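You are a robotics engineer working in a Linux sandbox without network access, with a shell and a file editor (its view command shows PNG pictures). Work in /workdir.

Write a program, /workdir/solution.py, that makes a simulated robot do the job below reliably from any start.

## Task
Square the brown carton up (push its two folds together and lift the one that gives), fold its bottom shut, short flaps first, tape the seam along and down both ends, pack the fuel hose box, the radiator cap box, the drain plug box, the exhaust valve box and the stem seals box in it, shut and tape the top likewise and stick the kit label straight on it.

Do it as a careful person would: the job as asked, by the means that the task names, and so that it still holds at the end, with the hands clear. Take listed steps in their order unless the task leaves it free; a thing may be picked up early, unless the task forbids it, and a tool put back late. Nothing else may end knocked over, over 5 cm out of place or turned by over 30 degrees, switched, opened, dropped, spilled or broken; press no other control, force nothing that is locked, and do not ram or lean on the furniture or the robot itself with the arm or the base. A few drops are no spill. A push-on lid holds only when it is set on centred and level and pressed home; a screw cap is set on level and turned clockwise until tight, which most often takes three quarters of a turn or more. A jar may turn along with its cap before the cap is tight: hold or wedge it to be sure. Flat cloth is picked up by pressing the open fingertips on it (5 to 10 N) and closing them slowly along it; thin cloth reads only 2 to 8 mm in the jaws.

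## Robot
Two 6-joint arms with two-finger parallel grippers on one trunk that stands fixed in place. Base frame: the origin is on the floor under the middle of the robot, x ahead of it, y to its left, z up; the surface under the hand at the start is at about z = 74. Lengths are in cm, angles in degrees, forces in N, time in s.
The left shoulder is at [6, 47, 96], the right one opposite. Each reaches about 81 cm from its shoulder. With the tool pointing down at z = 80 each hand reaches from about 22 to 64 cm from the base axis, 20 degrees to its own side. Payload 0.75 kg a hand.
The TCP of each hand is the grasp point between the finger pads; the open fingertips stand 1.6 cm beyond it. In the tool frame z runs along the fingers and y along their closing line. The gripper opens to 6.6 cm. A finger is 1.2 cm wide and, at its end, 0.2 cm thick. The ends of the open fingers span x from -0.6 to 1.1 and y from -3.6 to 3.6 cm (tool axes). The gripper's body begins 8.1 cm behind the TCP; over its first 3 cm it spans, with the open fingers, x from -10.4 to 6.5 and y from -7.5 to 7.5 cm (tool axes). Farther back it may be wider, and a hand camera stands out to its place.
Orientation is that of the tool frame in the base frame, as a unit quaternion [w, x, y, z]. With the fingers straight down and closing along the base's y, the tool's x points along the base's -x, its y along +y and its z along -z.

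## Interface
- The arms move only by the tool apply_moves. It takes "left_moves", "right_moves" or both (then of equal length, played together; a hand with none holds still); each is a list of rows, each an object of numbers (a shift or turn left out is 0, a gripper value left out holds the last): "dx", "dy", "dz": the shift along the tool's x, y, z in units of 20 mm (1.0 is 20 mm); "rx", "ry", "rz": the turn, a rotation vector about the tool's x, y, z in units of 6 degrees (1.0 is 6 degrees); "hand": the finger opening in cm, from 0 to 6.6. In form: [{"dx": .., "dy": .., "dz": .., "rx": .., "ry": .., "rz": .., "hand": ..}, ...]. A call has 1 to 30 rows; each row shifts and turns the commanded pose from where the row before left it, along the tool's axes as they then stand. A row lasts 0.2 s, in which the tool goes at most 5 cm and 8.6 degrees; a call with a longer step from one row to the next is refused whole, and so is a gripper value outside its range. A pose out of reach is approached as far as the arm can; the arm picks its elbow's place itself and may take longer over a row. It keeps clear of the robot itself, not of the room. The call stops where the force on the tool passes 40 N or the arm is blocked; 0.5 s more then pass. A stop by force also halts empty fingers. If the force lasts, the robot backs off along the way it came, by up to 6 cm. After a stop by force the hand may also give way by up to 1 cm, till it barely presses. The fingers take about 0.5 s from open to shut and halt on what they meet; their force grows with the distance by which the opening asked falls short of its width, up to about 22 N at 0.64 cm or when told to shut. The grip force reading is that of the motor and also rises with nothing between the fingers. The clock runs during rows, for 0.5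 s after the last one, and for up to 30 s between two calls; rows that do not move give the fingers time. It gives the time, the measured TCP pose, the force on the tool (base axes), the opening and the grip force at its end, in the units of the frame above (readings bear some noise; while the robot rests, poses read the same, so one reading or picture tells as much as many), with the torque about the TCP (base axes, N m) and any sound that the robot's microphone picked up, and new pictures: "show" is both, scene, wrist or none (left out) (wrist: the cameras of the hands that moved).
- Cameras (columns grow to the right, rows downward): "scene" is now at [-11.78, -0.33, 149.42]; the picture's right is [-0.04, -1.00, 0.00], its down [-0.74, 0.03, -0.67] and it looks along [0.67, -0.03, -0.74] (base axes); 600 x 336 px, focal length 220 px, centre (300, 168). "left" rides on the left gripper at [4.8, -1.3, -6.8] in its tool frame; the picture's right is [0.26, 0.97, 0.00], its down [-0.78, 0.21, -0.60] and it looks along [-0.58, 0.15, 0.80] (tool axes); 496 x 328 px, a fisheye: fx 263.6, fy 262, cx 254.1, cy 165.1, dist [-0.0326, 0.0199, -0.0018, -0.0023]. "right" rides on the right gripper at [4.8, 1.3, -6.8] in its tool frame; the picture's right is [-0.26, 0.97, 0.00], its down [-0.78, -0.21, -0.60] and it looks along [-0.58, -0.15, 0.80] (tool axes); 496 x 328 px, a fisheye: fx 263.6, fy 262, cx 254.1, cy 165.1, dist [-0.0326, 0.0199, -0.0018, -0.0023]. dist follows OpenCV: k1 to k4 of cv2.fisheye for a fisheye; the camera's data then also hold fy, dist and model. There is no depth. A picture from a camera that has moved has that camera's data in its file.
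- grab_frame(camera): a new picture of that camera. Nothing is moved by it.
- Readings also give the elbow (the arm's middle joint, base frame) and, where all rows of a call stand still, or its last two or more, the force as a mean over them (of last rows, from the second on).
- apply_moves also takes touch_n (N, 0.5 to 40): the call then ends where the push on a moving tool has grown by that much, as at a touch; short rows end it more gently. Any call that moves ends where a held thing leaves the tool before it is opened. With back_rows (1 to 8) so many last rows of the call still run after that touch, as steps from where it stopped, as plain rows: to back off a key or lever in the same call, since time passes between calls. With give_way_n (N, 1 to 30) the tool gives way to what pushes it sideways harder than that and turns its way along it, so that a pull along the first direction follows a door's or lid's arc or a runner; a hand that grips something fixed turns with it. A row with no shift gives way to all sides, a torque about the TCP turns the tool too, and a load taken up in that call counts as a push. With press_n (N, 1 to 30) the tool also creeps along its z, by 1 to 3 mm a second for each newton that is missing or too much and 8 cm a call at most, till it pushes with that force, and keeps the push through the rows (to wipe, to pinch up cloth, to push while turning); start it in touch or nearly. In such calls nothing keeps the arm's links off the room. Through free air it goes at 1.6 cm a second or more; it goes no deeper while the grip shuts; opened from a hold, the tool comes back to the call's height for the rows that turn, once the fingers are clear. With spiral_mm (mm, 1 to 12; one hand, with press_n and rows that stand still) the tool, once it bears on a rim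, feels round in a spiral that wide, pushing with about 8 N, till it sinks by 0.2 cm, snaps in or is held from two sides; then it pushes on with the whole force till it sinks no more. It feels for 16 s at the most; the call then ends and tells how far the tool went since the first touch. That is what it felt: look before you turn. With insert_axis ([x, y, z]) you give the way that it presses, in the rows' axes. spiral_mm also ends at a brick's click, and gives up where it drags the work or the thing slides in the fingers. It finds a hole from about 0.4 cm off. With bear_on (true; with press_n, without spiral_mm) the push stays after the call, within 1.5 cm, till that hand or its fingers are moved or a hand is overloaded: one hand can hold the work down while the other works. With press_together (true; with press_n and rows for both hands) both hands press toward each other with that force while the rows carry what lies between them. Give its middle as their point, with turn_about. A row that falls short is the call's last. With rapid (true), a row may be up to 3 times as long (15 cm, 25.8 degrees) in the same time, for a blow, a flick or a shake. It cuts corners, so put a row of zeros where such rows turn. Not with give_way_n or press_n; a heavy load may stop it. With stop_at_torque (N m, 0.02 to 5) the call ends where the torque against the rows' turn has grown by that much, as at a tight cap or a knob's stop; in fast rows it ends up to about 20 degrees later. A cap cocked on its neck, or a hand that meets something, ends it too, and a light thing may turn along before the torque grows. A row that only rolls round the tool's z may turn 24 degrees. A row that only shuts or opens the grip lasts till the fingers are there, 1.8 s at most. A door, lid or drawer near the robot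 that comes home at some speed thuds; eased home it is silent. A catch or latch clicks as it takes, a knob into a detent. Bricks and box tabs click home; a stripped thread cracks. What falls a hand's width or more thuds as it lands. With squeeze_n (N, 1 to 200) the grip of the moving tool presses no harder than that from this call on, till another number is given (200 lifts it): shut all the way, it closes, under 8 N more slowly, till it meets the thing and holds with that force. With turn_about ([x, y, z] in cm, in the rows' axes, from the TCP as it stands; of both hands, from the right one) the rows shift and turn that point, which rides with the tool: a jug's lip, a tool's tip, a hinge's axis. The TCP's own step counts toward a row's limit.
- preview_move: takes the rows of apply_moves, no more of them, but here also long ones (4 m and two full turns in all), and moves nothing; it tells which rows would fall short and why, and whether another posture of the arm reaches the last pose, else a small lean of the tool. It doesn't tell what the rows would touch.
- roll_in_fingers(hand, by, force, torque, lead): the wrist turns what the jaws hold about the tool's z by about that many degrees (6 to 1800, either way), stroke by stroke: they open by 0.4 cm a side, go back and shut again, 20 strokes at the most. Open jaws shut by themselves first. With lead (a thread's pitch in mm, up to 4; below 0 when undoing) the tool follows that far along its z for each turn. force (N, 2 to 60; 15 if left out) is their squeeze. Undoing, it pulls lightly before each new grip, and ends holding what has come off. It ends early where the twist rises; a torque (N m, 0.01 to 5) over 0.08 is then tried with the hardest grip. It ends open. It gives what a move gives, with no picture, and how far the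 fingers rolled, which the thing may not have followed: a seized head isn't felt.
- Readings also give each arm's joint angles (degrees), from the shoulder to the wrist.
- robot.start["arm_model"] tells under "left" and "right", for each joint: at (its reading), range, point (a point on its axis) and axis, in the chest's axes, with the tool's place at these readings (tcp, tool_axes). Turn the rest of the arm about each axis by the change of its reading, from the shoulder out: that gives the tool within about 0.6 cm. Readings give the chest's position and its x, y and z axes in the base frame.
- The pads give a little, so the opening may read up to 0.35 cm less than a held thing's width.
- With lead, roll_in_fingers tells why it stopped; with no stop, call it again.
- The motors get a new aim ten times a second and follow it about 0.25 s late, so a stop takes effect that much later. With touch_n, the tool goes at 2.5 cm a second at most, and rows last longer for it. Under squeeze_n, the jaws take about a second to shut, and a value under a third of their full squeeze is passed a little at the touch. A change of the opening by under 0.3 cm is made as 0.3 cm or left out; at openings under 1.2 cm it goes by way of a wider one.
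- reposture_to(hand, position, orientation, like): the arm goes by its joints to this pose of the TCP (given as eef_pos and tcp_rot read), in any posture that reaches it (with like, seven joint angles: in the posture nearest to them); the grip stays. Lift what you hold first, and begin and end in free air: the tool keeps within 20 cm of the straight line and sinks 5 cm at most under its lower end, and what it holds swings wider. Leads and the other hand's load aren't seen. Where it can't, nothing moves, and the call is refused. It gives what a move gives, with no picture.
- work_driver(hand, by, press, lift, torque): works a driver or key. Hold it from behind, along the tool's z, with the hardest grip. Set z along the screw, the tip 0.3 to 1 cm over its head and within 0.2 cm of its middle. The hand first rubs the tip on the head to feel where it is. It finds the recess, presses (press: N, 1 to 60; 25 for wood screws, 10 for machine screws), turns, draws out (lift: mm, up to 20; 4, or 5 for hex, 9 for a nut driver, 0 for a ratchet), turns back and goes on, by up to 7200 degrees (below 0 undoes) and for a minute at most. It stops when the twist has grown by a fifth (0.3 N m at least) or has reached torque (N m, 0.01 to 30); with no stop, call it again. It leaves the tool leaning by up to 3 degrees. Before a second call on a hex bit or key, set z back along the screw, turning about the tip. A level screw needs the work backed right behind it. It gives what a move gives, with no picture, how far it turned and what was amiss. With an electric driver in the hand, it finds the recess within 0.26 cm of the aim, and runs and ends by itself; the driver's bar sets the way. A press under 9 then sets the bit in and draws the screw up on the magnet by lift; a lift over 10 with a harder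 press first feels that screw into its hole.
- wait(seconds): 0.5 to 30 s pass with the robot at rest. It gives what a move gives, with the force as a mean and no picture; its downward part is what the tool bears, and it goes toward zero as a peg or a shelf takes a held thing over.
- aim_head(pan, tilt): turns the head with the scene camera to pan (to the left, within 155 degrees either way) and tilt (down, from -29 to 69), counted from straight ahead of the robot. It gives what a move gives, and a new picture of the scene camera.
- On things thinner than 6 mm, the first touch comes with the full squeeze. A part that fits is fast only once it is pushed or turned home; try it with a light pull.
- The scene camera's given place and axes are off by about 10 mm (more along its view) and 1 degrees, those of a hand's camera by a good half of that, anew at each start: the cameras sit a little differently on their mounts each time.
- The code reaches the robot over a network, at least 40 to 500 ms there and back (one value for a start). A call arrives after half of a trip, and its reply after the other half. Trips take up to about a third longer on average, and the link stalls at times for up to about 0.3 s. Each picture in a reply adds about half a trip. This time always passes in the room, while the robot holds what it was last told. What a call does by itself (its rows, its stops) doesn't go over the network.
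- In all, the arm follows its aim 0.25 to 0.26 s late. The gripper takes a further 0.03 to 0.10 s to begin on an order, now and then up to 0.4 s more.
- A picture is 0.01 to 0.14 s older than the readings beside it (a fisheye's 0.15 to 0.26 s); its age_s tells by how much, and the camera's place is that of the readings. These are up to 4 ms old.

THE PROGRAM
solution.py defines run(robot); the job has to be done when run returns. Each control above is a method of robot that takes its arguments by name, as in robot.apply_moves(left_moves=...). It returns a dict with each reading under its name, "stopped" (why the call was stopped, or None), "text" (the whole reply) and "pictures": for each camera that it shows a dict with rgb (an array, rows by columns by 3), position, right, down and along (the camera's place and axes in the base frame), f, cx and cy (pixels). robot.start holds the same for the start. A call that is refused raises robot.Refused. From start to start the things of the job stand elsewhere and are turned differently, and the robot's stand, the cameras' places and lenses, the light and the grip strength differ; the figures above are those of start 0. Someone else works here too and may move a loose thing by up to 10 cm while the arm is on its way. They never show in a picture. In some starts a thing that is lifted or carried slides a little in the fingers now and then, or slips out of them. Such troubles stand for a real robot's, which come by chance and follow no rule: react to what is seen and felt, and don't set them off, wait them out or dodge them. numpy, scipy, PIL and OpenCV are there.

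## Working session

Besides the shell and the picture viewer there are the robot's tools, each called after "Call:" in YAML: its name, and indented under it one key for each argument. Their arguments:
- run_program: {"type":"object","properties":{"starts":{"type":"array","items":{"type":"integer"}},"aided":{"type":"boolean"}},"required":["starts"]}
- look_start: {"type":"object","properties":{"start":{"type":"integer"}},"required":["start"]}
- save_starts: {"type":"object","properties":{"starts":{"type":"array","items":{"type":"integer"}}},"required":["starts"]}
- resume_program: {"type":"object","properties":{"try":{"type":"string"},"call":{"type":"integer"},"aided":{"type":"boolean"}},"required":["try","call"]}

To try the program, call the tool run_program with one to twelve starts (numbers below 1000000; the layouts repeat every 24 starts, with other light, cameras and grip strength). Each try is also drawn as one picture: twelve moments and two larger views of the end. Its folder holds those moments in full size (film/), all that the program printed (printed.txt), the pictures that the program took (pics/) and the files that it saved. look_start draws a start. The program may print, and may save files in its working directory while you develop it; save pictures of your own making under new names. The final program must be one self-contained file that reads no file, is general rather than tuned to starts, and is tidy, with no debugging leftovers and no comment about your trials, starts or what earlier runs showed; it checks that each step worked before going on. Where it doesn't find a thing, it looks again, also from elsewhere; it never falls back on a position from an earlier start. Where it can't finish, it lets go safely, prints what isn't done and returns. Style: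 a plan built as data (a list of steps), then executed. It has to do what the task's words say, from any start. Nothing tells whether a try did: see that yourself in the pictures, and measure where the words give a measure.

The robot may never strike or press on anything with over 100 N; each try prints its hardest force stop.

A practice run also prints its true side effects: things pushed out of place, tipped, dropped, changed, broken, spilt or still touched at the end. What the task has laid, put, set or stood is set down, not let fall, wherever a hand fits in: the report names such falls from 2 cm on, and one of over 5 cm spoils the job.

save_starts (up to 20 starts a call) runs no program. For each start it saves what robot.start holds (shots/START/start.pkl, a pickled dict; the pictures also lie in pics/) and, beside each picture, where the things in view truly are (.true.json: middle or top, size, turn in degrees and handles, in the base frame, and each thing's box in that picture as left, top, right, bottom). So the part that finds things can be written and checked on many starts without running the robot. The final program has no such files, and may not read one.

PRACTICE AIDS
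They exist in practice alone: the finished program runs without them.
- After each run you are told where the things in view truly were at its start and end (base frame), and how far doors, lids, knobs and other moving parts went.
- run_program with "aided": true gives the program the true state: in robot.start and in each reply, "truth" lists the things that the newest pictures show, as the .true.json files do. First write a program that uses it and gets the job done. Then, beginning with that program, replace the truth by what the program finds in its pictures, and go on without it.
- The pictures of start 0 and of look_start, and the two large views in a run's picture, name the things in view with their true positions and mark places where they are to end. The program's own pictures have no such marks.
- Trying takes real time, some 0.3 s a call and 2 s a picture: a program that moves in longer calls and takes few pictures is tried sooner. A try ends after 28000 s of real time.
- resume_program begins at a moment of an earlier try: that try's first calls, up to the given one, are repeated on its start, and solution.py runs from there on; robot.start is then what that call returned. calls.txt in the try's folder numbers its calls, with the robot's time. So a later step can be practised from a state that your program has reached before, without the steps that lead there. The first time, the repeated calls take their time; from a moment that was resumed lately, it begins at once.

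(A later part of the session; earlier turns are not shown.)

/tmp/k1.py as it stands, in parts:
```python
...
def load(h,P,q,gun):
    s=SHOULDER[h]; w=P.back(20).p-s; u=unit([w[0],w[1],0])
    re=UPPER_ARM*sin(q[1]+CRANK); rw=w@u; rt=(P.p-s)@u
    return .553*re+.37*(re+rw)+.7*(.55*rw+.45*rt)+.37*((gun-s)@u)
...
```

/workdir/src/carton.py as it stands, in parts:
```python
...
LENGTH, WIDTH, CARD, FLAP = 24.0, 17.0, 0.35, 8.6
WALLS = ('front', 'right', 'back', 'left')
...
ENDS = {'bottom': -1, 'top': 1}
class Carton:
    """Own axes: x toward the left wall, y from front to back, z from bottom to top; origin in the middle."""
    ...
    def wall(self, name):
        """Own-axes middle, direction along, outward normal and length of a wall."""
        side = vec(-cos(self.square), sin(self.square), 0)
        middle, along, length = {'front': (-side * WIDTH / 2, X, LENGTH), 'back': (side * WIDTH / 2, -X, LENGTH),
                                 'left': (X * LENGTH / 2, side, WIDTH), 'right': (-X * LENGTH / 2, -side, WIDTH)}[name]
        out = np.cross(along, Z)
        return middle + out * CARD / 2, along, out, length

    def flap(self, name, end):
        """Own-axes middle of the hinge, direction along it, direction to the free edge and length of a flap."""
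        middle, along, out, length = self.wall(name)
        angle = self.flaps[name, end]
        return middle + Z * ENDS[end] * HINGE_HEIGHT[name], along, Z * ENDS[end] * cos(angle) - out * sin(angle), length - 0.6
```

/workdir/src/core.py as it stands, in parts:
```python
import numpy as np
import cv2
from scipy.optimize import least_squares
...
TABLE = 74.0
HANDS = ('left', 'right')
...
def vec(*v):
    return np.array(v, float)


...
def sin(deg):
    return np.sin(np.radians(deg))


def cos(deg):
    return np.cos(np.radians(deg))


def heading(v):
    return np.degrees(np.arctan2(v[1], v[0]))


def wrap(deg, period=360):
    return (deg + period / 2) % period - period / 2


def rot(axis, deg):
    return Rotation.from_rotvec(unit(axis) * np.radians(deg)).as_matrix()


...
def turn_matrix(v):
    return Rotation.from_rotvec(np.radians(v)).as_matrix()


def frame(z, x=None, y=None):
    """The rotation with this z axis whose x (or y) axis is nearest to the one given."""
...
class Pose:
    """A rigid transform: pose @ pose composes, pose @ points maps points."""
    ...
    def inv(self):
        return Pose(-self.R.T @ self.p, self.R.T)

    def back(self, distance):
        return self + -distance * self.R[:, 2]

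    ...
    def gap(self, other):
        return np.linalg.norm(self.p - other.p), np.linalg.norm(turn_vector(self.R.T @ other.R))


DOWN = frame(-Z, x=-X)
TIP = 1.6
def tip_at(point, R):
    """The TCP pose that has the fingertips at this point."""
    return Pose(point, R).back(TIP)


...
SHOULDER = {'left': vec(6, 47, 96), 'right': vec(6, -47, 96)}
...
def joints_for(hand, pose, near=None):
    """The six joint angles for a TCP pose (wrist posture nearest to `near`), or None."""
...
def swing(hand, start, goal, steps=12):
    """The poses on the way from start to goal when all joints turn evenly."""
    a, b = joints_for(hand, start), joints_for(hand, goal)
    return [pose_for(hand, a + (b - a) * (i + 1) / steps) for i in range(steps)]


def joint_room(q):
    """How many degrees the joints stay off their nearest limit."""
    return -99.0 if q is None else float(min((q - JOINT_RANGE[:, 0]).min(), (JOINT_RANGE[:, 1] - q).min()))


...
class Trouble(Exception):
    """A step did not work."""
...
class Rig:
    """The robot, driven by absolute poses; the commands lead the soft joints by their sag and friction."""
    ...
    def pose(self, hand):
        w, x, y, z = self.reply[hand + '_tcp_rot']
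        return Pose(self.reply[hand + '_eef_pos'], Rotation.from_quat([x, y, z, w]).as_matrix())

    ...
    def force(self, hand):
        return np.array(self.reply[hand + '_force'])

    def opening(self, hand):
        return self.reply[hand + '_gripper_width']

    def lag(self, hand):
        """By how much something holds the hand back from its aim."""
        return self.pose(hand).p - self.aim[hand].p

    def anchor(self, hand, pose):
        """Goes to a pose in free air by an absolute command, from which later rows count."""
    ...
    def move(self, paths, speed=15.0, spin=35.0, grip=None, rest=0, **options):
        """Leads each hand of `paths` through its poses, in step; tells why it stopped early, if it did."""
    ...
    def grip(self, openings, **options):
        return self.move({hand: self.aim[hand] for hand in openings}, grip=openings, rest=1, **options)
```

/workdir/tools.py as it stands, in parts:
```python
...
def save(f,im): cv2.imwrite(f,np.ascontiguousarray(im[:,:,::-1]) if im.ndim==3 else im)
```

View /workdir/v/m0.png

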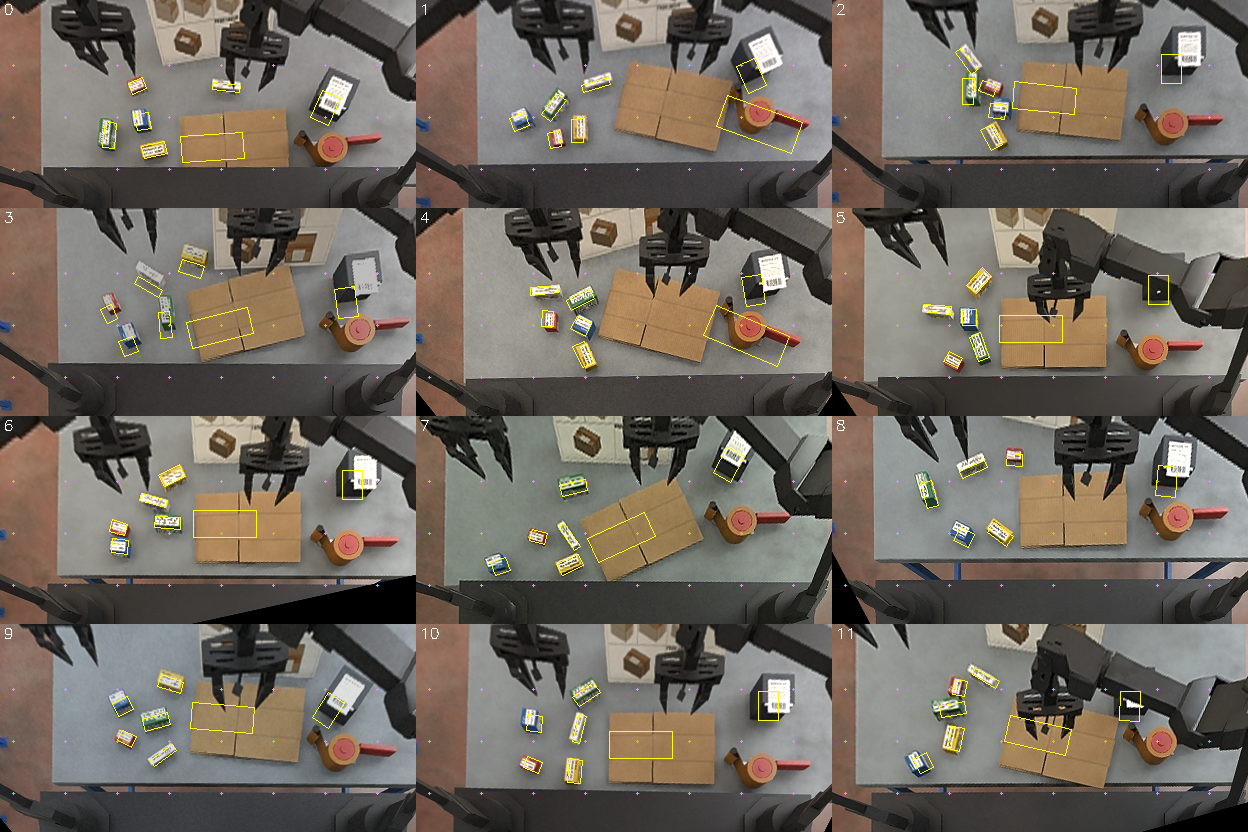

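View /workdir/v/m1.png

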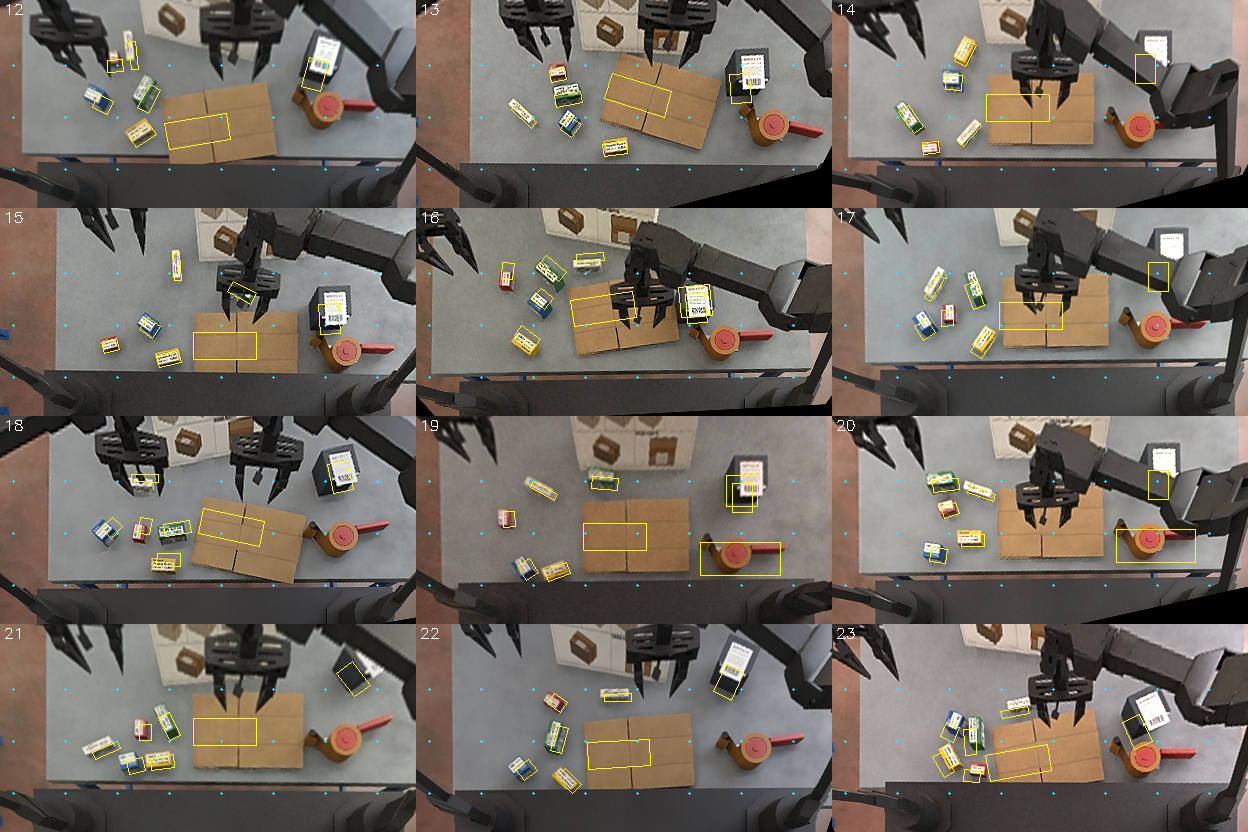

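```bash
cd /workdir && for r in 012 014 016 026 029 043; do echo "=== $r"; sed -n '/^def main/,$p' runs/${r}_start5/solution.py | cut -c1-220; done
```

```text
=== 012
def main(g, mem):
    g.move({'right':Pose([30,-30,100],DOWN)}); snap(g); tr(g)
    c=true_carton(g); C=Pose([*c.pose.p[:2],74],rot(Z,heading(c.pose.R[:,0])-90))
    def RL(t): return frame([0, -sin(t), -cos(t)], x=-Y)
    def RR(t): return frame([0.0, sin(t), -cos(t)], x=[0,-cos(t),-sin(t)])
    L = C@tip_at([1, 21.7, -0.8], RL(25))
    R = C@tip_at([1, -22.0, -0.3], RR(45))
    g.move({'left': L + 12*Z, 'right': R + 12*Z}, grip={'left': 2.5, 'right': 2.5}, squeeze_n=200)
    # first shift the carton away from the gun
    P=C@tip_at([-3,0,-0.3],DOWN)
    g.move({'right':[P+8*Z,P]},speed=8,grip={'right':6.6}); rep(g,'press','right')
    D=Pose([44.5,0,74])
    P=D@tip_at([-3,0,-0.3],DOWN); g.move({'right':P},speed=6); rep(g,'drag','right'); tr(g)
    g.move({'right':[P+10*Z,R+12*Z]},grip={'right':2.5}); snap(g); tr(g)
    c=true_carton(g); C=Pose([*c.pose.p[:2],74],rot(Z,heading(c.pose.R[:,0])-90)); mem['C']=(C.p,C.R)
    L = C@tip_at([-0.5, 21.7, -0.8], RL(25))
    R = C@tip_at([-0.5, -22.0, -0.3], RR(45))
    g.move({'left': [L+8*Z,L], 'right': [R+8*Z,R]}, speed=8); rep(g, 'down'); tr(g)
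    def at(a,push,up,t): return C@tip_at(vec(-0.5,-3.5-17*cos(a)+push,17*sin(a)+up),RR(t))
    for a,push,up,t in [(2,2,-0.9,45),(2,3.5,-0.5,45),(2,3.7,1,45),(6,3.7,1,45),(12,3.5,1,45),(20,2.5,0.5,40),(30,2,0,35),(45,1.7,-1,30),(60,1.7,-2,30),(75,1.7,-2,35),(90,1.7,-2,40)]:
        P={'right':at(a,push,up,t)}
        if a==45: P['left']=C@tip_at([-0.5, 22.2, -0.4], RL(43))
        g.move(P, speed=4); rep(g, f'a{a}','right'); tr(g)
        if a in (6,): snap(g,'left','right','scene')
        if a in (45,90): snap(g)
    g.move({'right':at(90,-4,-2,40)}, speed=4); tr(g)
=== 014
def main(g, mem):
    g.robot.n=60
    c=true_carton(g); tr(g)
    C=Pose([*c.pose.p[:2],74+8.85],rot(Z,heading(c.pose.R[:,0])-90))
    a=g.aim['left']
    g.move({'right':g.aim['right']+vec(0.5,-0.3,1)})
    g.move({'left':[a+vec(0,2,1.5),a+vec(0,4,10)]},grip={'left':6.6}); rep(g,'away','left'); tr(g)
    RLh=frame(-Y,x=-X); RRh=frame(Y,x=-Z)
    def L(d): return tip_at([0,12.35+d,0],RLh)
    def R(d): return tip_at([0,-12.35-d,0],RRh)
    g.move({'left':[C@L(4)+3*Z,C@L(3),C@L(0)]}); rep(g,'wall','left'); tr(g); snap(g)
    def RR(t): return frame([0.0, sin(t), -cos(t)], x=[0,-cos(t),-sin(t)])
    for y,z,t in [(-13.5,9,50),(-14.5,7,70),(-14,4,90),(-13.5,0,90),(-12,0,90)]:
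        g.move({'right':C@tip_at([0,y,z],RR(t))},speed=6); rep(g,'slide','right'); tr(g)
    g.move({'right':C@R(-1.2),'left':C@L(-1.2)},grip={'right':5}); rep(g,'pinch'); tr(g); snap(g)
    D=Pose([38,2,74+19])
    g.move({'right':[C@R(-1.2)+8*Z,D@R(-1.2)],'left':[C@L(-1.2)+8*Z,D@L(-1.2)]},speed=8); rep(g,'lift'); tr(g)
    E=D.turned(Y,90)
    g.move({'right':E@R(-1.2),'left':E@L(-1.2)},spin=25); rep(g,'rot'); tr(g); snap(g)
    E=E+-5.6*Z
    g.move({'right':E@R(-1.2),'left':E@L(-1.2)},speed=5); rep(g,'down'); tr(g)
    g.move({'right':E@R(1),'left':E@L(1)},speed=5);  tr(g)
    g.move({'right':E@R(8),'left':E@L(8)},speed=5);  tr(g); 
    g.reply=g.robot.wait(seconds=10); snap(g); tr(g)
=== 016
def main(g, mem):
    g.robot.n=79
    snap(g); c=true_carton(g); tr(g)
    L,R=g.aim['left'],g.aim['right']
    g.move({'left':[L+vec(0,0,22),Pose([36,22,110],DOWN)],'right':[R+vec(0,0,22),Pose([36,-22,110],DOWN)]},grip={'left':5,'right':5})
    def at(c,wall,sq=None,a=0,r=6.0):
        c=copy.deepcopy(c)
        if sq: c.square=sq
        c.flaps[wall,'bottom']=a
        hinge,along,d,_=c.flap(wall,'bottom')
        al=c.pose.R@along
        if al[0]>0: al=-al
        return Pose(c.pose@(hinge+d*r),frame(-c.pose.R@d,x=al))
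    for sq in (110,125,140):
        snap(g); c=true_carton(g); tr(g)
        g.move({h:[at(c,h).back(6),at(c,h)] for h in HANDS}); g.grip({h:0 for h in HANDS},squeeze_n=200); rep(g,'grip')
        g.move({h:at(c,h,sq) for h in HANDS}); rep(g,f'sq{sq}'); snap(g); tr(g)
        g.move({h:at(c,h,sq-40) for h in HANDS}); snap(g); tr(g)
        g.grip({h:5 for h in HANDS}); g.move({h:g.aim[h].back(6) for h in HANDS})
    snap(g); c=true_carton(g); tr(g)
=== 026
def main(g, mem):
    g.robot.n=127
    snap(g); c=true_carton(g); tr(g)
    C=Pose([*c.pose.p[:2],92.32],rot(Z,heading(c.pose.R[:,0])-90))
    S={'left':1,'right':-1}
    def P(h,a,r=5.0,off=0.5):
        s=S[h]; t=np.interp(a,[0,90,150,180],[50,25,5,-5])
        R=frame([0,-s*sin(t),-cos(t)],x=[0,-s,0])
        return C@tip_at([0,s*(12.17-r*sin(a)+off*cos(a)),r*cos(a)+off*sin(a)],R)
    for a,w in [(140,0)]*4+[(140,30),(140,30),(160,0),(175,0),(190,0),(205,0)]:
        g.move({h:[P(h,b) for b in np.linspace(80,a,6)] for h in HANDS}); 
        if w: g.robot.wait(seconds=w)
        rep(g,f'{a} {w}'); snap(g); tr(g)
        g.move({h:[P(h,b) for b in np.linspace(a,55,6)] for h in HANDS}); snap(g); tr(g)
=== 029
def main(g, mem):
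    K=topframe(g)
    def RT(s,t=40): return frame([0,-s*sin(t),-cos(t)],x=-X)
    def F(s,a,r=5.5,off=0.5,t=40,x=0):
        return K@tip_at([x,s*(8.67-r*sin(a)+off*cos(a)),r*cos(a)+off*sin(a)],RT(s,t))
    g.move({'left':[F(1,0,off=5),K@tip_at([0,11,-2.5],RT(1,60)),K@tip_at([0,8.3,-2.5],RT(1,60))],'right':F(-1,0,off=5)},grip={'left':0,'right':0})
    for aa in [(0,15,30),(45,60),(75,90,110)]:
        g.move({'right':[F(-1,a) for a in aa]},speed=8); rep(g,f'f{aa}'); snap(g); tr(g)
    K=topframe(g)
    g.move({'left':[K@tip_at([0,11,-2.5],RT(1,60)),F(1,0,off=2)]})
    for aa in [(0,15,30),(45,60),(75,90)]:
        g.move({'left':[F(1,a) for a in aa]},speed=8); rep(g,f'f{aa}'); snap(g); tr(g)
    RS=frame([sin(45),0,-cos(45)],x=-Z)
    K=topframe(g)
    g.move({'left':[K@tip_at([-4,3,1.5],RT(1,30)),K@tip_at([-8,3,1.5],RS)]},speed=8); snap(g); tr(g)
    g.move({'left':K@tip_at([-8,0,1.5],RS)},grip={'left':6.6})
    g.move({'left':K@tip_at([-8,0,-1.7],RS)},speed=5); rep(g,'hold'); 
    g.move({'right':g.aim['right']+vec(0,-12,10)}); K=topframe(g)
    h='right'
    GUN=Pose([35,-25.6,76.9],frame(Z,y=-Y))
    G=GUN@gun_grip(52,1,18.8)
    g.reach({h:[Pose([35,-35,105],frame(-Z,x=-Y)),G.back(8)]},grip={h:6.6}); rep(g,'above',h)
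    g.reach({h:G}); rep(g,'at',h)
    g.grip({h:0},squeeze_n=200); rep(g,'grip',h)
    g.move({h:G+25*Z},speed=8)
    Kg=gun_grip(49,1,18.8)
    g.move({h:[gun_at([40,-22,92],-X,10)@Kg,K@gun_at([16,0,-2],-X,10)@Kg]}); rep(g,'ready',h); snap(g); gs(g); tr(g)
=== 043
def main(g, mem):
    h='right'
    K=topframe(g); Kg=gk(g,K,gun_grip(52,-1,18.4)); K=K.turned(Z,180)
    def P(x,z,l,y=-0.7): return K@gun_at([x,y,z],X,l)@Kg
    g.move({h:[P(-8,9,0),P(7,6,30)]},speed=8); print(heard(g))
    for x,z,l in [(8,2,30),(11,2,45),(13,2,58),(14,1,62),(13.8,0,62),(13,-1,62),(12.5,-2,62),(12,-3,62),(12,-4,62),(11.5,-5,62),(11.5,-6,62),(12.5,-6,45),(13,-6,30),(16,-6,25),(20,-4,25),(24,0,20),(22,10,0)]:
        g.move({h:P(x,z,l)},speed=5); gq(g,K,Kg,f'{x,z,l}')
    g.move({h:P(0,10,0,18)}); print(heard(g)); snap(g)
```

View /workdir/runs/043_start5/film.png

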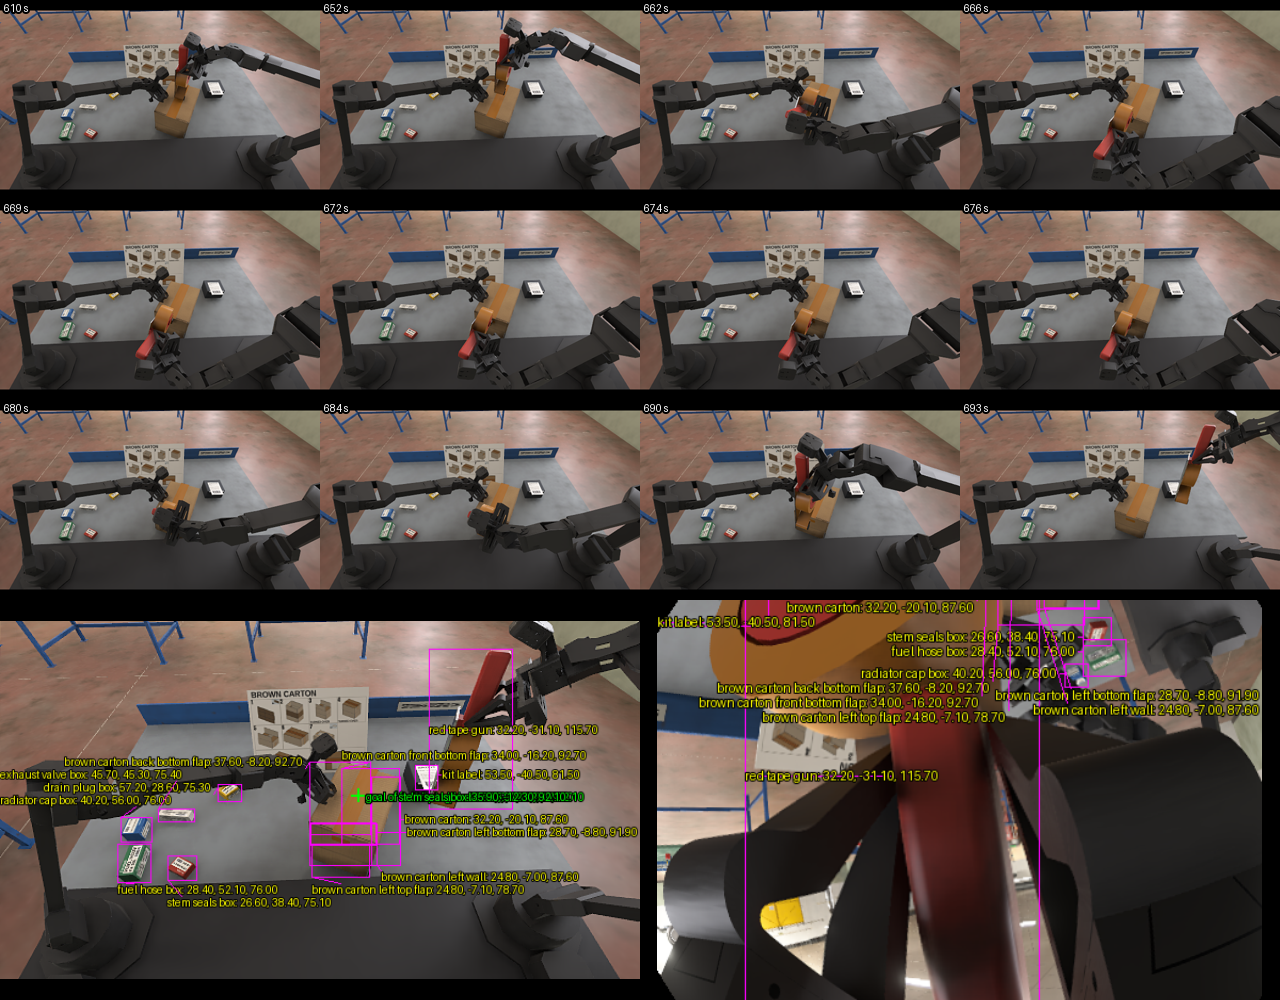

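```bash
cd /workdir && cat > ik1.py <<'E'
exec(open('src/core.py').read()); exec(open('src/carton.py').read())
np.set_printoptions(precision=0,suppress=True,linewidth=200)
def flap_grip(c,wall,end,lean,flip,r=6.8,along=0):
    hinge,al,d,_=c.flap(wall,end)
    up=al if wall=='left' else -al     # toward the back wall
    return c.pose@Pose(hinge+d*r+up*along,frame(-d*cos(lean)-up*sin(lean),x=flip*up))
for lean in (20,35):
  for flip in (1,-1):
    print('lean',lean,'flip',flip)
    for h in HANDS:
        q=None
        for name,P,sq in [('lie',Pose([42,0,82.5],frame(X,x=Y)),80),('up',Pose([40,0,92],frame(X-Z,x=Y)),90),('stand',Pose([38,0,88],frame(-Z,x=Y)),90),('y135',Pose([38,-3,88],frame(-Z,x=Y-X)),90),('shear',Pose([38,-3,88],frame(-Z,x=Y-X)),130)]:
            G=flap_grip(Carton(P,sq),h,'bottom',lean,flip); q=joints_for(h,G,q)
            print('  ',h,name,q,round(joint_room(q)),G.back(20).p)
E
python3 ik1.py
```

```text
lean 20 flip 1
   left lie [ 81.  38. 116. -86.  70. -39.] 32 [12. 11. 89.]
   left up [  63.    7.   96.  -24.   67. -109.] 59 [ 23.  12. 118.]
   left stand [  42.   35.   52.   14.  107. -136.] 19 [ 45.  12. 118.]
   left y135 [ 52.  21.  76.  20.  81. -85.] 45 [ 34.  10. 118.]
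   left shear [ 55.  13.  87.  14.  64. -44.] 57 [ 30.  12. 118.]
   right lie [ 80.  36. 121. -94.  67. -14.] 34 [ 12. -13.  89.]
   right up [  63.    7.   96.  -24.   67. -109.] 59 [ 23. -12. 118.]
   right stand [  42.   35.   52.   14.  107. -136.] 19 [ 45. -12. 118.]
   right y135 None -99 [ 51.  -7. 118.]
   right shear None -99 [ 47.  -5. 118.]
lean 20 flip -1
   left lie [ 81.  38. 116. -86.  70. 141.] 32 [12. 11. 89.]
   left up [ 63.   7.  96. -24.  67.  71.] 59 [ 23.  12. 118.]
   left stand [ 42.  35.  52.  14. 107.  44.] 19 [ 45.  12. 118.]
   left y135 [52. 21. 76. 20. 81. 95.] 45 [ 34.  10. 118.]
   left shear [ 55.  13.  87.  14.  64. 136.] 39 [ 30.  12. 118.]
   right lie [ 80.  36. 121. -94.  67. 166.] 9 [ 12. -13.  89.]
   right up [ 63.   7.  96. -24.  67.  71.] 59 [ 23. -12. 118.]
   right stand [ 42.  35.  52.  14. 107.  44.] 19 [ 45. -12. 118.]
   right y135 None -99 [ 51.  -7. 118.]
   right shear None -99 [ 47.  -5. 118.]
lean 35 flip 1
   left lie [ 78.  31. 114. -73.  59. -53.] 39 [14. 10. 94.]
   left up [  57.   11.   87.   -9.   76. -121.] 50 [ 28.  12. 120.]
   left stand [  39.   47.   36.   25.  123. -132.] 3 [ 49.  12. 116.]
   left y135 [ 47.  21.  80.  36.  80. -95.] 46 [ 38.  14. 116.]
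   left shear [ 51.   8.  99.  31.  50. -60.] 62 [ 30.  17. 116.]
   right lie [ 76.  27. 123. -88.  50. -24.] 43 [ 14. -14.  94.]
   right up [  57.   11.   87.   -9.   76. -121.] 50 [ 28. -12. 120.]
   right stand [  39.   47.   36.   25.  123. -132.] 3 [ 49. -12. 116.]
   right y135 None -99 [ 55.  -3. 116.]
   right shear None -99 [ 48.  -0. 116.]
lean 35 flip -1
   left lie [ 78.  31. 114. -73.  59. 127.] 39 [14. 10. 94.]
   left up [57. 11. 87. -9. 76. 59.] 50 [ 28.  12. 120.]
   left stand [ 39.  47.  36.  25. 123.  48.] 3 [ 49.  12. 116.]
   left y135 [47. 21. 80. 36. 80. 85.] 46 [ 38.  14. 116.]
   left shear [ 51.   8.  99.  31.  50. 120.] 55 [ 30.  17. 116.]
   right lie [ 76.  27. 123. -88.  50. 156.] 19 [ 14. -14.  94.]
   right up [57. 11. 87. -9. 76. 59.] 50 [ 28. -12. 120.]
   right stand [ 39.  47.  36.  25. 123.  48.] 3 [ 49. -12. 116.]
   right y135 None -99 [ 55.  -3. 116.]
   right shear None -99 [ 48.  -0. 116.]
```

```bash
cd /workdir && mkdir -p old && cp -r src old/src1 && cat > src/dbg.py <<'E'

import pickle, glob, os, sys, types, copy, traceback
np.set_printoptions(precision=1, suppress=True, linewidth=200)
KNOWN = ('stopped','text','clock','truth','pictures','chest position','chest axes','head pan, tilt','stops so far')
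def rep(g, tag, hands=HANDS):
    print(tag, end=' ')
    for h in ([hands] if isinstance(hands,str) else hands):
        print(f'{h[0]} e', g.lag(h).round(1), 'F', g.force(h).round().astype(int), 'w%.1f' % g.opening(h), end='  ')
    print(g.heard, g.reply['stopped'] or '')
def truth(g):
    return {n.replace('brown carton ', ''): t for n, t in g.robot.truth.items()}
def snap(g, *cams):
    for c in cams or ('scene',): g.robot.grab_frame(camera=c)
def _key(r): return (r['clock'], tuple(r['left_eef_pos']), tuple(r['right_eef_pos']))
class Spy:
    def __init__(s, robot):
        s._r = robot; s.start = s.last = robot.start; s.Refused = robot.Refused; s.n = 0; s.job = None; s.step = 0
        s.truth = {t['name']: t for t in robot.start.get('truth', [])}
    def __reduce__(s): return (int, ())
    def dump(s):
        with open('state3.pkl', 'ab') as f: pickle.dump((_key(s.last), s.n, s.step, s.truth, pickle.dumps(s.job)), f)
    def __getattr__(s, name):
        f = getattr(s._r, name)
        def call(**kw):
            r = f(**kw); s.n += 1
            if 'left_eef_pos' in r: s.last = r
            if r.get('stopped') and 'touch_n' not in kw: print('   !! stop at call', s.n, r['stopped'][:90])
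            if 'short' in r.get('text', ''): print('   !! short at call', s.n, [l[:150] for l in r['text'].split('\n') if 'short' in l])
            new = {t['name']: t for t in r.get('truth', [])}
            if sum('carton' in n for n in new) >= 4: s.truth = {n: t for n, t in s.truth.items() if 'carton' not in n}
            s.truth.update(new)
            return r
        return call
def mark(job, name=''):
    spy = job.rig.robot; spy.dump(); print(f'@{spy.n} t{spy.last["clock"]:.0f} {name}')
def states(fn):
    with open(fn, 'rb') as f:
        while True:
            try: yield pickle.load(f)
            except EOFError: break
def picklable():
    m = types.ModuleType('sol'); m.__dict__.update(globals()); sys.modules['sol'] = m
    for v in list(globals().values()):
        if isinstance(v, type) and v.__module__ == Spy.__module__ and v is not Spy: v.__module__ = 'sol'
def run(robot):
    picklable()
    spy = Spy(robot); job = None
    if robot.start['clock'] > 0:
        k = _key(robot.start); best = None
        for fn in sorted(glob.glob('../*/state3.pkl'))[::-1][:400]:
            for e in states(fn):
                d = abs(e[0][0] - k[0]) * 0.01 + np.abs(np.array(e[0][1:]) - np.array(k[1:])).sum()
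                if best is None or d < best[0] - 1e-9: best = (d, e, fn)
            if best and best[0] < 1e-6: break
        print('resumed', best[0], best[1][1:3], best[2])
        _, spy.n, spy.step, spy.truth, blob = best[1]; job = pickle.loads(blob); job.rig.robot = spy
    spy.job = job = job or Job(spy)
    try:
        while spy.step < len(PLAN) and not PLAN[spy.step][0].startswith(UNTIL):
            name, action, *args = PLAN[spy.step]
            action(job, *args); spy.step += 1; mark(job, name)
        extra(job)
    except Trouble as e: print('TROUBLE', e, [f'{l.name}:{l.lineno}' for l in traceback.extract_tb(e.__traceback__)][1:])
    finally: print('END call', spy.n, ' ' * 3000)

def true_carton(g):
    T = truth(g) if not isinstance(g, dict) else g
    sq = [T[w + ' wall']['now'] if w != 'back' else 180 - T['back wall']['now'] for w in WALLS if w + ' wall' in T]
    fl = {(w, e): T[f'{w} {e} flap']['now'] for w in WALLS for e in ENDS if f'{w} {e} flap' in T}
    c = Carton(Pose(), sq[0] if sq else 90, fl); A = []; B = []
    if 'brown carton' in T: A.append(c.wall('front')[0]); B.append(T['brown carton']['centre'])
    for w in WALLS:
        if w + ' wall' in T: A.append(c.wall(w)[0]); B.append(T[w + ' wall']['centre'])
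    for (w, e) in fl:
        h, al, d, _ = c.flap(w, e); t = T[f'{w} {e} flap']
        A += [h, h + d * FLAP / 2]; B += [t['pivot'], t['centre']]
    if len(A) < 4: return None
    A = np.array(A); B = np.array(B)
    R = Rotation.align_vectors(B - B.mean(0), A - A.mean(0))[0].as_matrix()
    c.pose = Pose(B.mean(0) - R @ A.mean(0), R); c.res = np.abs(c.pose @ A - B).max(); c.seen = fl; c.sq_seen = bool(sq)
    return c
def cstr(c):
    seen = getattr(c, 'seen', c.flaps)
    f = lambda e: ' '.join(f'{w[0]}{c.flaps[w, e]:.0f}' for w in WALLS if (w, e) in seen and abs(c.flaps[w, e]) > 2)
    return f'p {c.pose.p} yaw {heading(c.pose.R[:,0]):.0f} tilt {np.degrees(np.arccos(np.clip(c.pose.R[2,2],-1,1))):.0f} sq {c.square:.0f} B[{f("bottom")}] T[{f("top")}]'
def tr(g, *names):
    snap(g); T = truth(g); c = true_carton(g)
    s = cstr(c) if c else 'no carton'
    for n in names:
        if n in T: s += f' | {n[:8]} ' + ' '.join(str(v) for k, v in T[n].items() if k in ('centre', 'yaw', 'tilt'))
    print('     T:', s)
def true_gun(g, guess):
    t=truth(g).get('red tape gun')
    if not t: return None
    def f(x):
        P=Pose(guess.p+x[:3],turn_matrix(x[3:])@guess.R)
        m=-P.R[:,1]
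        return np.r_[P@[5,14.1,0]-t['centre'],P@[3.3,23.4,0]-t['handles'][0],0.1*wrap(heading(m)-t['yaw'])*np.hypot(*m[:2]),0.1*(np.degrees(np.arccos(P.R[2,2]))-t['tilt']),x[3:]*0.002]
    x=least_squares(f,np.zeros(6)+.01).x
    return Pose(guess.p+x[:3],turn_matrix(x[3:])@guess.R)
def true_pose(g, name):
    t = truth(g).get(name)
    return t and Pose(t['centre'], rot(Z, t['yaw']))
UNTIL = 'zzz'
def extra(job): pass
E
cat > src/eyes_true.py <<'E'


class Eyes:
    def __init__(self, rig):
        self.rig = rig

    def carton(self, guess):
        tr(self.rig)
        return true_carton(self.rig)

    def boxes(self):
        snap(self.rig)
        return {name: true_pose(self.rig, name) for name in BOXES}

    def gun(self):
        return true_gun(self.rig, Pose([35, -25, 76.9], frame(Z, y=-Y)))

    def label(self):
        return true_pose(self.rig, 'kit label')
E
cat > src/steps.py <<'E'


# ---------------------------------------------------------------- the steps

BOXES = {'fuel hose box': (10, 4.5, 4), 'radiator cap box': (6.2, 5.5, 4), 'drain plug box': (9, 4.8, 2.6),
         'exhaust valve box': (10.5, 2.8, 2.8), 'stem seals box': (6, 4.5, 2.2)}
SIDE = {'left': 1, 'right': -1}
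OPEN = 6.6
PARKED = {hand: Pose([22, 64 * s, 102], rot(Z, 30 * s) @ DOWN) for hand, s in SIDE.items()}
READY = {hand: Pose([32, 32 * s, 102], DOWN) for hand, s in SIDE.items()}


def leaning(toward, tilt, camera=-1):
    """The tool pointing down and `toward` a level direction, its camera under it (-1) or over it (1)."""
    return frame(toward * sin(tilt) - Z * cos(tilt), x=camera * (toward * cos(tilt) + Z * sin(tilt)))


class Job:
    def __init__(self, robot):
        self.rig = Rig(robot)
        self.eyes = Eyes(self.rig)
        self.carton = None

    def see_carton(self):
        self.carton = self.eyes.carton(self.carton)
        return self.carton


def survey(job):
    rig = job.rig
    for hand in HANDS:
        rig.anchor(hand, PARKED[hand])
    rig.robot.aim_head(pan=0, tilt=57)
    job.see_carton()
    job.boxes = job.eyes.boxes()
    rig.move({'right': Pose([40, -40, 100], DOWN)}); snap(rig, 'right'); rep(rig, 'look')
    job.gun, job.label = job.eyes.gun(), job.eyes.label()
    print(job.gun.p, heading(job.gun.R[:, 1]), job.label.p)


def footing(carton):
    """The level frame on the table under the carton, its y toward the left wall."""
    return Pose([*carton.pose.p[:2], TABLE], rot(Z, heading(carton.pose.R[:, 0]) - 90))


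def make_room(job):
    rig = job.rig
    job.site = Pose([44, max(job.gun.p[1] + 31, job.label.p[1] + 39), TABLE])
    spots = [vec(x, y) for y in (54, 44) for x in (33, 46, 58)]
    for name, box in job.boxes.items():
        if box.p[1] < job.site.p[1] + 34:
            spot = max(spots, key=lambda s: min(9, min(np.linalg.norm(s - b.p[:2]) for n, b in job.boxes.items() if n != name)))
            R = rot(Z, wrap(heading(box.R[:, 0]) + 30, 180) - 30) @ DOWN
            top = TABLE + BOXES[name][2]
            A, B = tip_at([*box.p[:2], top - 1.7], R), tip_at([*spot, top - 1.6], DOWN)
            rig.move({'left': [A + 10 * Z, A]}, grip={'left': OPEN}); rep(rig, name[:5], 'left')
            rig.grip({'left': 0}, squeeze_n=10)
            rig.move({'left': [A + 6 * Z, B + 6 * Z, B]}); rep(rig, 'put', 'left')
            rig.grip({'left': OPEN}); rig.move({'left': B + 10 * Z})
            job.boxes[name] = Pose([*spot, box.p[2]])


def slide_flat(job):
    rig = job.rig
    here = footing(job.see_carton())
    hold = {hand: tip_at([0, 11 * s, 0.3], DOWN) for hand, s in SIDE.items()}
    rig.move({hand: here @ hold[hand] + 12 * Z for hand in HANDS}, grip=dict.fromkeys(HANDS, OPEN)); rep(rig, 'above')
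    rig.move({hand: here @ hold[hand] for hand in HANDS}, speed=8); rep(rig, 'press')
    rig.move({hand: job.site @ hold[hand] for hand in HANDS}, speed=6, spin=15); rep(rig, 'drag')
    rig.move({hand: job.site @ hold[hand] + 12 * Z for hand in HANDS}); print('site', job.site.p)


def square_up(job):
    rig = job.rig
    here = footing(job.see_carton())
    stop = here @ tip_at([0, 21.7, -0.2], leaning(-Y, 25, 1))

    def fold(angle, push, up, tilt):
        return here @ tip_at([0, -3.5 - WIDTH * cos(angle) + push, WIDTH * sin(angle) + up], leaning(Y, tilt))
    start = {'left': stop, 'right': fold(0, -1.5, -0.2, 25)}
    rig.move({hand: start[hand] + 10 * Z for hand in HANDS}, grip=dict.fromkeys(HANDS, 2.5), squeeze_n=200)
    rig.move(start, speed=8); rep(rig, 'down')
    for a, push, up, t in [(0, 2, -0.1, 25), (0, 3.5, 0, 25), (2, 3.7, 1, 25), (6, 3.7, 1, 25), (12, 3.5, 1, 25), (20, 2.5, 0.5, 25), (30, 2, 0, 25), (45, 1.7, -1, 25), (60, 1.7, -2, 25), (75, 1.7, -2, 25), (90, 1.7, -2, 25), (110, 1.5, -1.5, 25), (130, 1.5, -1, 25)]:
        paths = {'right': fold(a, push, up, t)}
        if a == 60:
            paths['left'] = stop + here.R @ vec(0, 6, 8)
        if a == 75:
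            paths['left'] = stop + here.R @ vec(-5, 20, 20)
        rig.move(paths, speed=4 if a < 45 else 10)
        if a in (2, 12, 45, 90, 130): rep(rig, f'a{a}'); tr(rig)
    rig.move({'right': [fold(110, 1.5, -1, 25), fold(85, 1, 0, 25), fold(70, -2, 6, 25)]}, speed=10)
    rig.move(READY)


PLAN = [('look over the table', survey),
        ('make room', make_room),
        ('slide the flat carton', slide_flat),
        ('square the carton up', square_up)]
E
cat > b.sh <<'E'
#!/bin/bash
cd /workdir; cat src/core.py src/carton.py ${EYES:-src/eyes_true.py} src/steps.py src/dbg.py src/x.py > solution.py; python3 -c "import ast;ast.parse(open('/workdir/solution.py').read())"
E
cat > src/x.py <<'E'
def extra(job): tr(job.rig)
E
cat > show.sh <<'E'
#!/bin/bash
# show.sh [n pictures] [cols] [grep]: print the last run(s) and make a montage of the last pictures of each
N=$(ls runs | tail -1 | cut -d_ -f1)
for R in runs/${N}_*; do echo "== $R"; cut -c1-170 $R/printed.txt | sed 's/ *$//; s/  */ /g; s/\[ /[/g' | grep -v '^$' | grep -v '^END\|^resumed' | grep -E "${3:-.}"; done
python3 - "$N" "${1:-6}" "${2:-3}" <<'PY'
import sys,glob
from PIL import Image,ImageDraw
n,cols=int(sys.argv[2]),int(sys.argv[3]); ims=[]
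for R in sorted(glob.glob(f'runs/{sys.argv[1]}_*')):
  for f in sorted(glob.glob(R+'/pics/*.png'))[-n:] if n else []:
    im=Image.open(f).convert('RGB')
    im=im.crop((160,40,440,225)).resize((448,296),Image.LANCZOS) if 'scene' in f else im.rotate(180).resize((448,296),Image.LANCZOS)
    ImageDraw.Draw(im).text((3,3),f[5:],fill=(255,255,0)); ims.append(im)
if ims:
    W=Image.new('RGB',(448*min(cols,len(ims)),296*((len(ims)+cols-1)//cols)))
    for i,im in enumerate(ims): W.paste(im,((i%cols)*448,(i//cols)*296))
    W.save('v/a.png')
PY
E
./b.sh
```

```text
(no output)
```

Call:
run_program:
  starts: [6]
  aided: true

```text
start 6: the program ran to its end; ended at 24 s after 12 calls; force stops 0; side effects: none; picture: runs/046_start6/film.png
truly, at the start (base frame, cm): brown carton middle [43.5, -1.5, 74.2], turned -90.0 degrees; fuel hose box middle [44.0, 20.5, 76.0], turned -93.0 degrees; brown carton inside top [39.0, -1.5, 82.8], turned -90.0 degrees; radiator cap box middle [34.8, 38.8, 76.0], turned -96.0 degrees; drain plug box middle [62.0, 18.9, 75.3], turned -63.0 degrees; exhaust valve box middle [52.5, 25.9, 75.4], turned 75.0 degrees; stem seals box middle [42.1, 39.4, 75.1], turned 74.0 degrees; kit label middle [58.5, -50.5, 81.5], turned -90.0 degrees; brown carton back bottom flap middle [34.1, -18.5, 75.2], turned to 0.0 degrees (shut 90.0, open 0.0); brown carton front bottom flap middle [34.1, -1.5, 74.2], turned to 0.0 degrees (shut 90.0, open 0.0); brown carton back wall middle [43.5, -18.5, 75.2], turned to 178.0 degrees (shut 90.0, open 0.0); brown carton left bottom flap middle [34.5, 2.0, 74.9], turned to 0.0 degrees (shut 90.0, open 0.0); brown carton left wall middle [43.5, 2.0, 74.9], turned to 2.0 degrees (shut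 90.0, open 0.0); brown carton back top flap middle [52.9, -18.5, 75.2], turned to 0.0 degrees (shut 90.0, open 0.0); brown carton front top flap middle [52.9, -1.5, 74.2], turned to 0.0 degrees (shut 90.0, open 0.0); brown carton left top flap middle [52.5, 2.0, 74.9], turned to 0.0 degrees (shut 90.0, open 0.0)
truly, at the end (base frame, cm): brown carton middle [43.5, -1.5, 74.2], turned -90.0 degrees; fuel hose box middle [32.9, 54.1, 76.0], turned 1.0 degrees; brown carton inside top [39.0, -1.5, 82.8], turned -90.0 degrees; radiator cap box middle [34.8, 38.8, 76.0], turned -96.0 degrees; drain plug box middle [62.0, 18.9, 75.3], turned -63.0 degrees; exhaust valve box middle [52.5, 25.9, 75.4], turned 75.0 degrees; stem seals box middle [42.1, 39.4, 75.1], turned 74.0 degrees; kit label middle [58.5, -50.5, 81.5], turned -90.0 degrees; red tape gun middle [35.0, -49.7, 76.9], turned 90.0 degrees; brown carton right wall middle [43.5, -22.0, 74.5], turned to 2.0 degrees (shut 90.0, open 0.0); brown carton right bottom flap middle [34.5, -22.0, 74.5], turned to -0.0 degrees (shut 90.0, open 0.0); label feeder middle [61.1, -50.5, 77.7], turned -90.0 degrees; brown carton back wall middle [43.5, -18.5, 75.2], turned to 178.0 degrees (shut 90.0, open 0.0); brown carton back bottom flap middle [34.1, -18.5, 75.2], turned to 0.0 degrees (shut 90.0, open 0.0); brown carton back top flap middle [52.9, -18.5, 75.2], turned to 0.0 degrees (shut 90.0, open 0.0)
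truly, parts that move: brown carton back bottom flap turns from 90 (shut) to 0 (open) degrees: 0 at the start, 0 to 0 on the way, 0 at the end; brown carton front bottom flap turns from 90 (shut) to 0 (open) degrees: 0 at the start, 0 to 0 on the way, 0 at the end; brown carton back wall turns from 90 (shut) to 0 (open) degrees: 178 at the start, 178 to 178 on the way, 178 at the end; brown carton left bottom flap turns from 90 (shut) to 0 (open) degrees: 0 at the start, 0 to 0 on the way, 0 at the end; brown carton left wall turns from 90 (shut) to 0 (open) degrees: 2 at the start, 2 to 2 on the way, 2 at the end; brown carton back top flap turns from 90 (shut) to 0 (open) degrees: 0 at the start, 0 to 0 on the way, 0 at the end; brown carton front top flap turns from 90 (shut) to 0 (open) degrees: 0 at the start, 0 to 0 on the way, 0 at the end; brown carton left top flap turns from 90 (shut) to 0 (open) degrees: 0 at the start, 0 to 0 on the way, 0 at the end
```

```bash
cd /workdir && ./show.sh
```

```text
== runs/046_start6
 T: p [43.5 -10. 74.7] yaw 90 tilt 90 sq 2 B[] T[]
look l e [0.2 0.1 -0. ] F [3 3 2] w6.6 r e [0. -0.1 0.2] F [-4 -1 -2] w6.6
[40. -35.6 76.9] -89.99999999997137 [58.5 -50.5 81.5]
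@7 t10 look over the table
fuel l e [-0.1 -0. 0.2] F [1 -1 2] w6.6
put l e [-0. 0.1 0.2] F [1 1 2] w4.5
TROUBLE the left hand cannot reach [60. 21. 87.] None ['make_room:360', 'move:234', '_command:224']
```

```bash
cd /workdir && python3 - <<'E'
import json,numpy as np
L=[]
for s in range(24):
    T={}
    for cam in ('scene','left','right'):
        for t in json.load(open(f'shots/{s}/pics/000_{cam}.true.json'))['things']: T[t['name']]=t
    n=0
    for k,t in T.items():
        if k.endswith(' box'):
            n+=1; v=np.array(t['centre'][:2])-[6,47]; L.append((round(np.hypot(*v),1),s,k[:6],t['centre'][:2],round((t['yaw']-np.degrees(np.arctan2(v[1],v[0]))+90)%180-90)))
    if n<5: print('start',s,n)
L.sort()
for l in L[:3]+L[-14:]: print(*l)
E
```

```text
20.6 19 radiat [26.0, 41.9] 46
21.8 7 radiat [27.1, 52.5] -86
22.2 14 stem s [28.2, 46.9] -84
59.0 12 exhaus [63.5, 33.6] 20
60.2 14 drain  [64.7, 33.7] -14
60.6 8 exhaus [64.4, 30.7] -50
61.9 11 exhaus [64.2, 25.9] 80
62.3 9 drain  [61.8, 19.3] -82
62.7 6 drain  [62.0, 18.9] -36
63.4 19 fuel h [59.1, 12.4] -62
63.9 15 exhaus [62.4, 16.9] 31
64.3 22 exhaus [56.6, 7.4] -51
65.9 3 drain  [61.4, 11.3] -74
66.7 16 exhaus [66.1, 18.0] -61
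66.8 0 exhaus [51.4, -2.0] -49
69.9 8 stem s [68.0, 14.7] -66
72.0 15 fuel h [52.4, -8.0] -69
```

```bash
cd /workdir && python3 - <<'E'
import re
s=open('src/steps.py').read()
a=s.index('def make_room'); b=s.index('def slide_flat')
s=s[:a]+'''def outside(points, pose, size):
    """How far the nearest of the points lies outside a block (negative inside)."""
    beyond = np.abs(pose.inv() @ points) - np.asarray(size) / 2
    return (np.linalg.norm(np.maximum(beyond, 0), axis=-1) + np.minimum(beyond.max(-1), 0)).min()


def rim(name):
    """Points around a box, just over its foot."""
    length, width, height = BOXES[name]
    return np.array([(x * length / 2, y * width / 2, 1 - height / 2) for x in np.linspace(-1, 1, 5) for y in (-1, 0, 1)])


FINGERS = np.array([(x * (0.85 + 0.36 * up), y * (3.6 + 0.45 * up), TIP - up)
                    for up in (0, 1.5, 3, 4.5) for x in (-1, 0, 1) for y in (-1, 1)])


def box_grip(job, name):
    """The handiest way to take a box with the left hand, in the box's axes, and how awkward it is."""
    box, (length, width, height) = job.boxes[name], BOXES[name]
    best = np.inf, None
    for flip, shift, tilt, lean, skew in product((0, 180), (0, -length / 5, length / 5), (0, 15, -15, 30, -30, 45, -45),
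                                                 (0, 4 * height, -4 * height), (0, 10, -10, 20, -20)):
        cost = abs(shift) / 2 + abs(tilt) / 10 + abs(lean) / 2 + abs(skew) / (OPEN - width)
        if cost < best[0]:
            grip = tip_at([shift, 0, max(-0.4, height / 2 - 2.2)], rot(Z, flip + skew) @ rot(X, lean) @ rot(Y, tilt) @ DOWN)
            q = joints_for('left', box @ grip)
            if joint_room(q) > 5:
                room = min([outside(box @ grip @ FINGERS, job.boxes[other], BOXES[other]) for other in job.boxes if other != name] + [1.2])
                best = min(best, (cost + 8 * (1.2 - room) + abs(q[5]) / 400, grip), key=lambda option: option[0])
    return best


def take_box(job, name):
    """Lifts a box off the table; returns the grip on it."""
    rig = job.rig
    grip = box_grip(job, name)[1]
    at = job.boxes[name] @ grip
    rig.move({'left': swing('left', rig.aim['left'], at.back(6) + 4 * Z) + [at.back(5)]}, grip={'left': OPEN})
    rig.move({'left': at}, speed=8)
    rig.grip({'left': 0}, squeeze_n=10); rep(rig, name[:5], 'left')
    rig.move({'left': at + 8 * Z}, speed=10)
    straight = frame(grip.R[:, 2] * vec(1, 0, 1), y=Y * np.sign(grip.R[1, 1]))
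    return Pose(straight @ grip.R.T @ grip.p, straight)


def free_spot(job, name, grip, border):
    """The nearest place left of the border where a box can stand apart from the others."""
    spots = [Pose([x, y, TABLE + BOXES[name][2] / 2], rot(Z, yaw))
             for x in range(28, 62, 2) for y in range(34, 72, 2) for yaw in (0, 90, 180, 270)]
    spots.sort(key=lambda spot: -spot.p[1] + 0.3 * spot.p[0] + spot.gap(job.boxes[name])[1] / 30)
    for apart in (3.5, 2.2):
        for spot in spots:
            edge = spot @ rim(name)
            if (edge[:, 1].min() > border and job.eyes.on_table(edge) and np.hypot(*(spot.p - SHOULDER['left'])[:2]) < 56
                    and all(outside(edge, job.boxes[other], BOXES[other]) > apart for other in job.boxes if other != name)
                    and joint_room(joints_for('left', spot @ grip)) > 15):
                return spot
    raise Trouble(f'there is no room on the table for the {name}')


def make_room(job):
    rig = job.rig
    job.site = Pose([44, max(job.gun.p[1] + 31, job.label.p[1] + 39, -2), TABLE])
    border = max(job.site.p[1] + 27, 33)
    for _ in range(12):
        cost = {name: box_grip(job, name)[0] for name in job.boxes}
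        astray = [name for name, box in job.boxes.items() if (box @ rim(name))[:, 1].min() < border - 1 or cost[name] > 0.55]
        if not astray:
            return rig.move({'left': swing('left', rig.aim['left'], READY['left'])})
        name = min(astray, key=cost.get)
        grip = take_box(job, name)
        job.boxes[name] = free_spot(job, name, grip, border)
        at = job.boxes[name] @ grip
        rig.move({'left': swing('left', rig.aim['left'], at + 8 * Z) + [at + 2 * Z]})
        rig.move({'left': at}, speed=5)
        rig.grip({'left': OPEN})
        rig.move({'left': at + 10 * Z})
        if job.boxes[name].gap(job.eyes.boxes()[name])[0] > 1: print(job.boxes[name].p); tr(rig, name)
    raise Trouble('the boxes are still in the way')


'''+s[b:]
open('src/steps.py','w').write(s)
s=open('src/core.py').read()
s=s.replace('import numpy as np\n','from itertools import product\n\nimport numpy as np\n',1)
open('src/core.py','w').write(s)
open('src/eyes_true.py','a').write('''
    def on_table(self, points):
        return points[:, 0].min() > 30 and points[:, 1].max() < max(58, self.label().p[1] + 95)
''')
E
./b.sh
```

```text
(no output)
```

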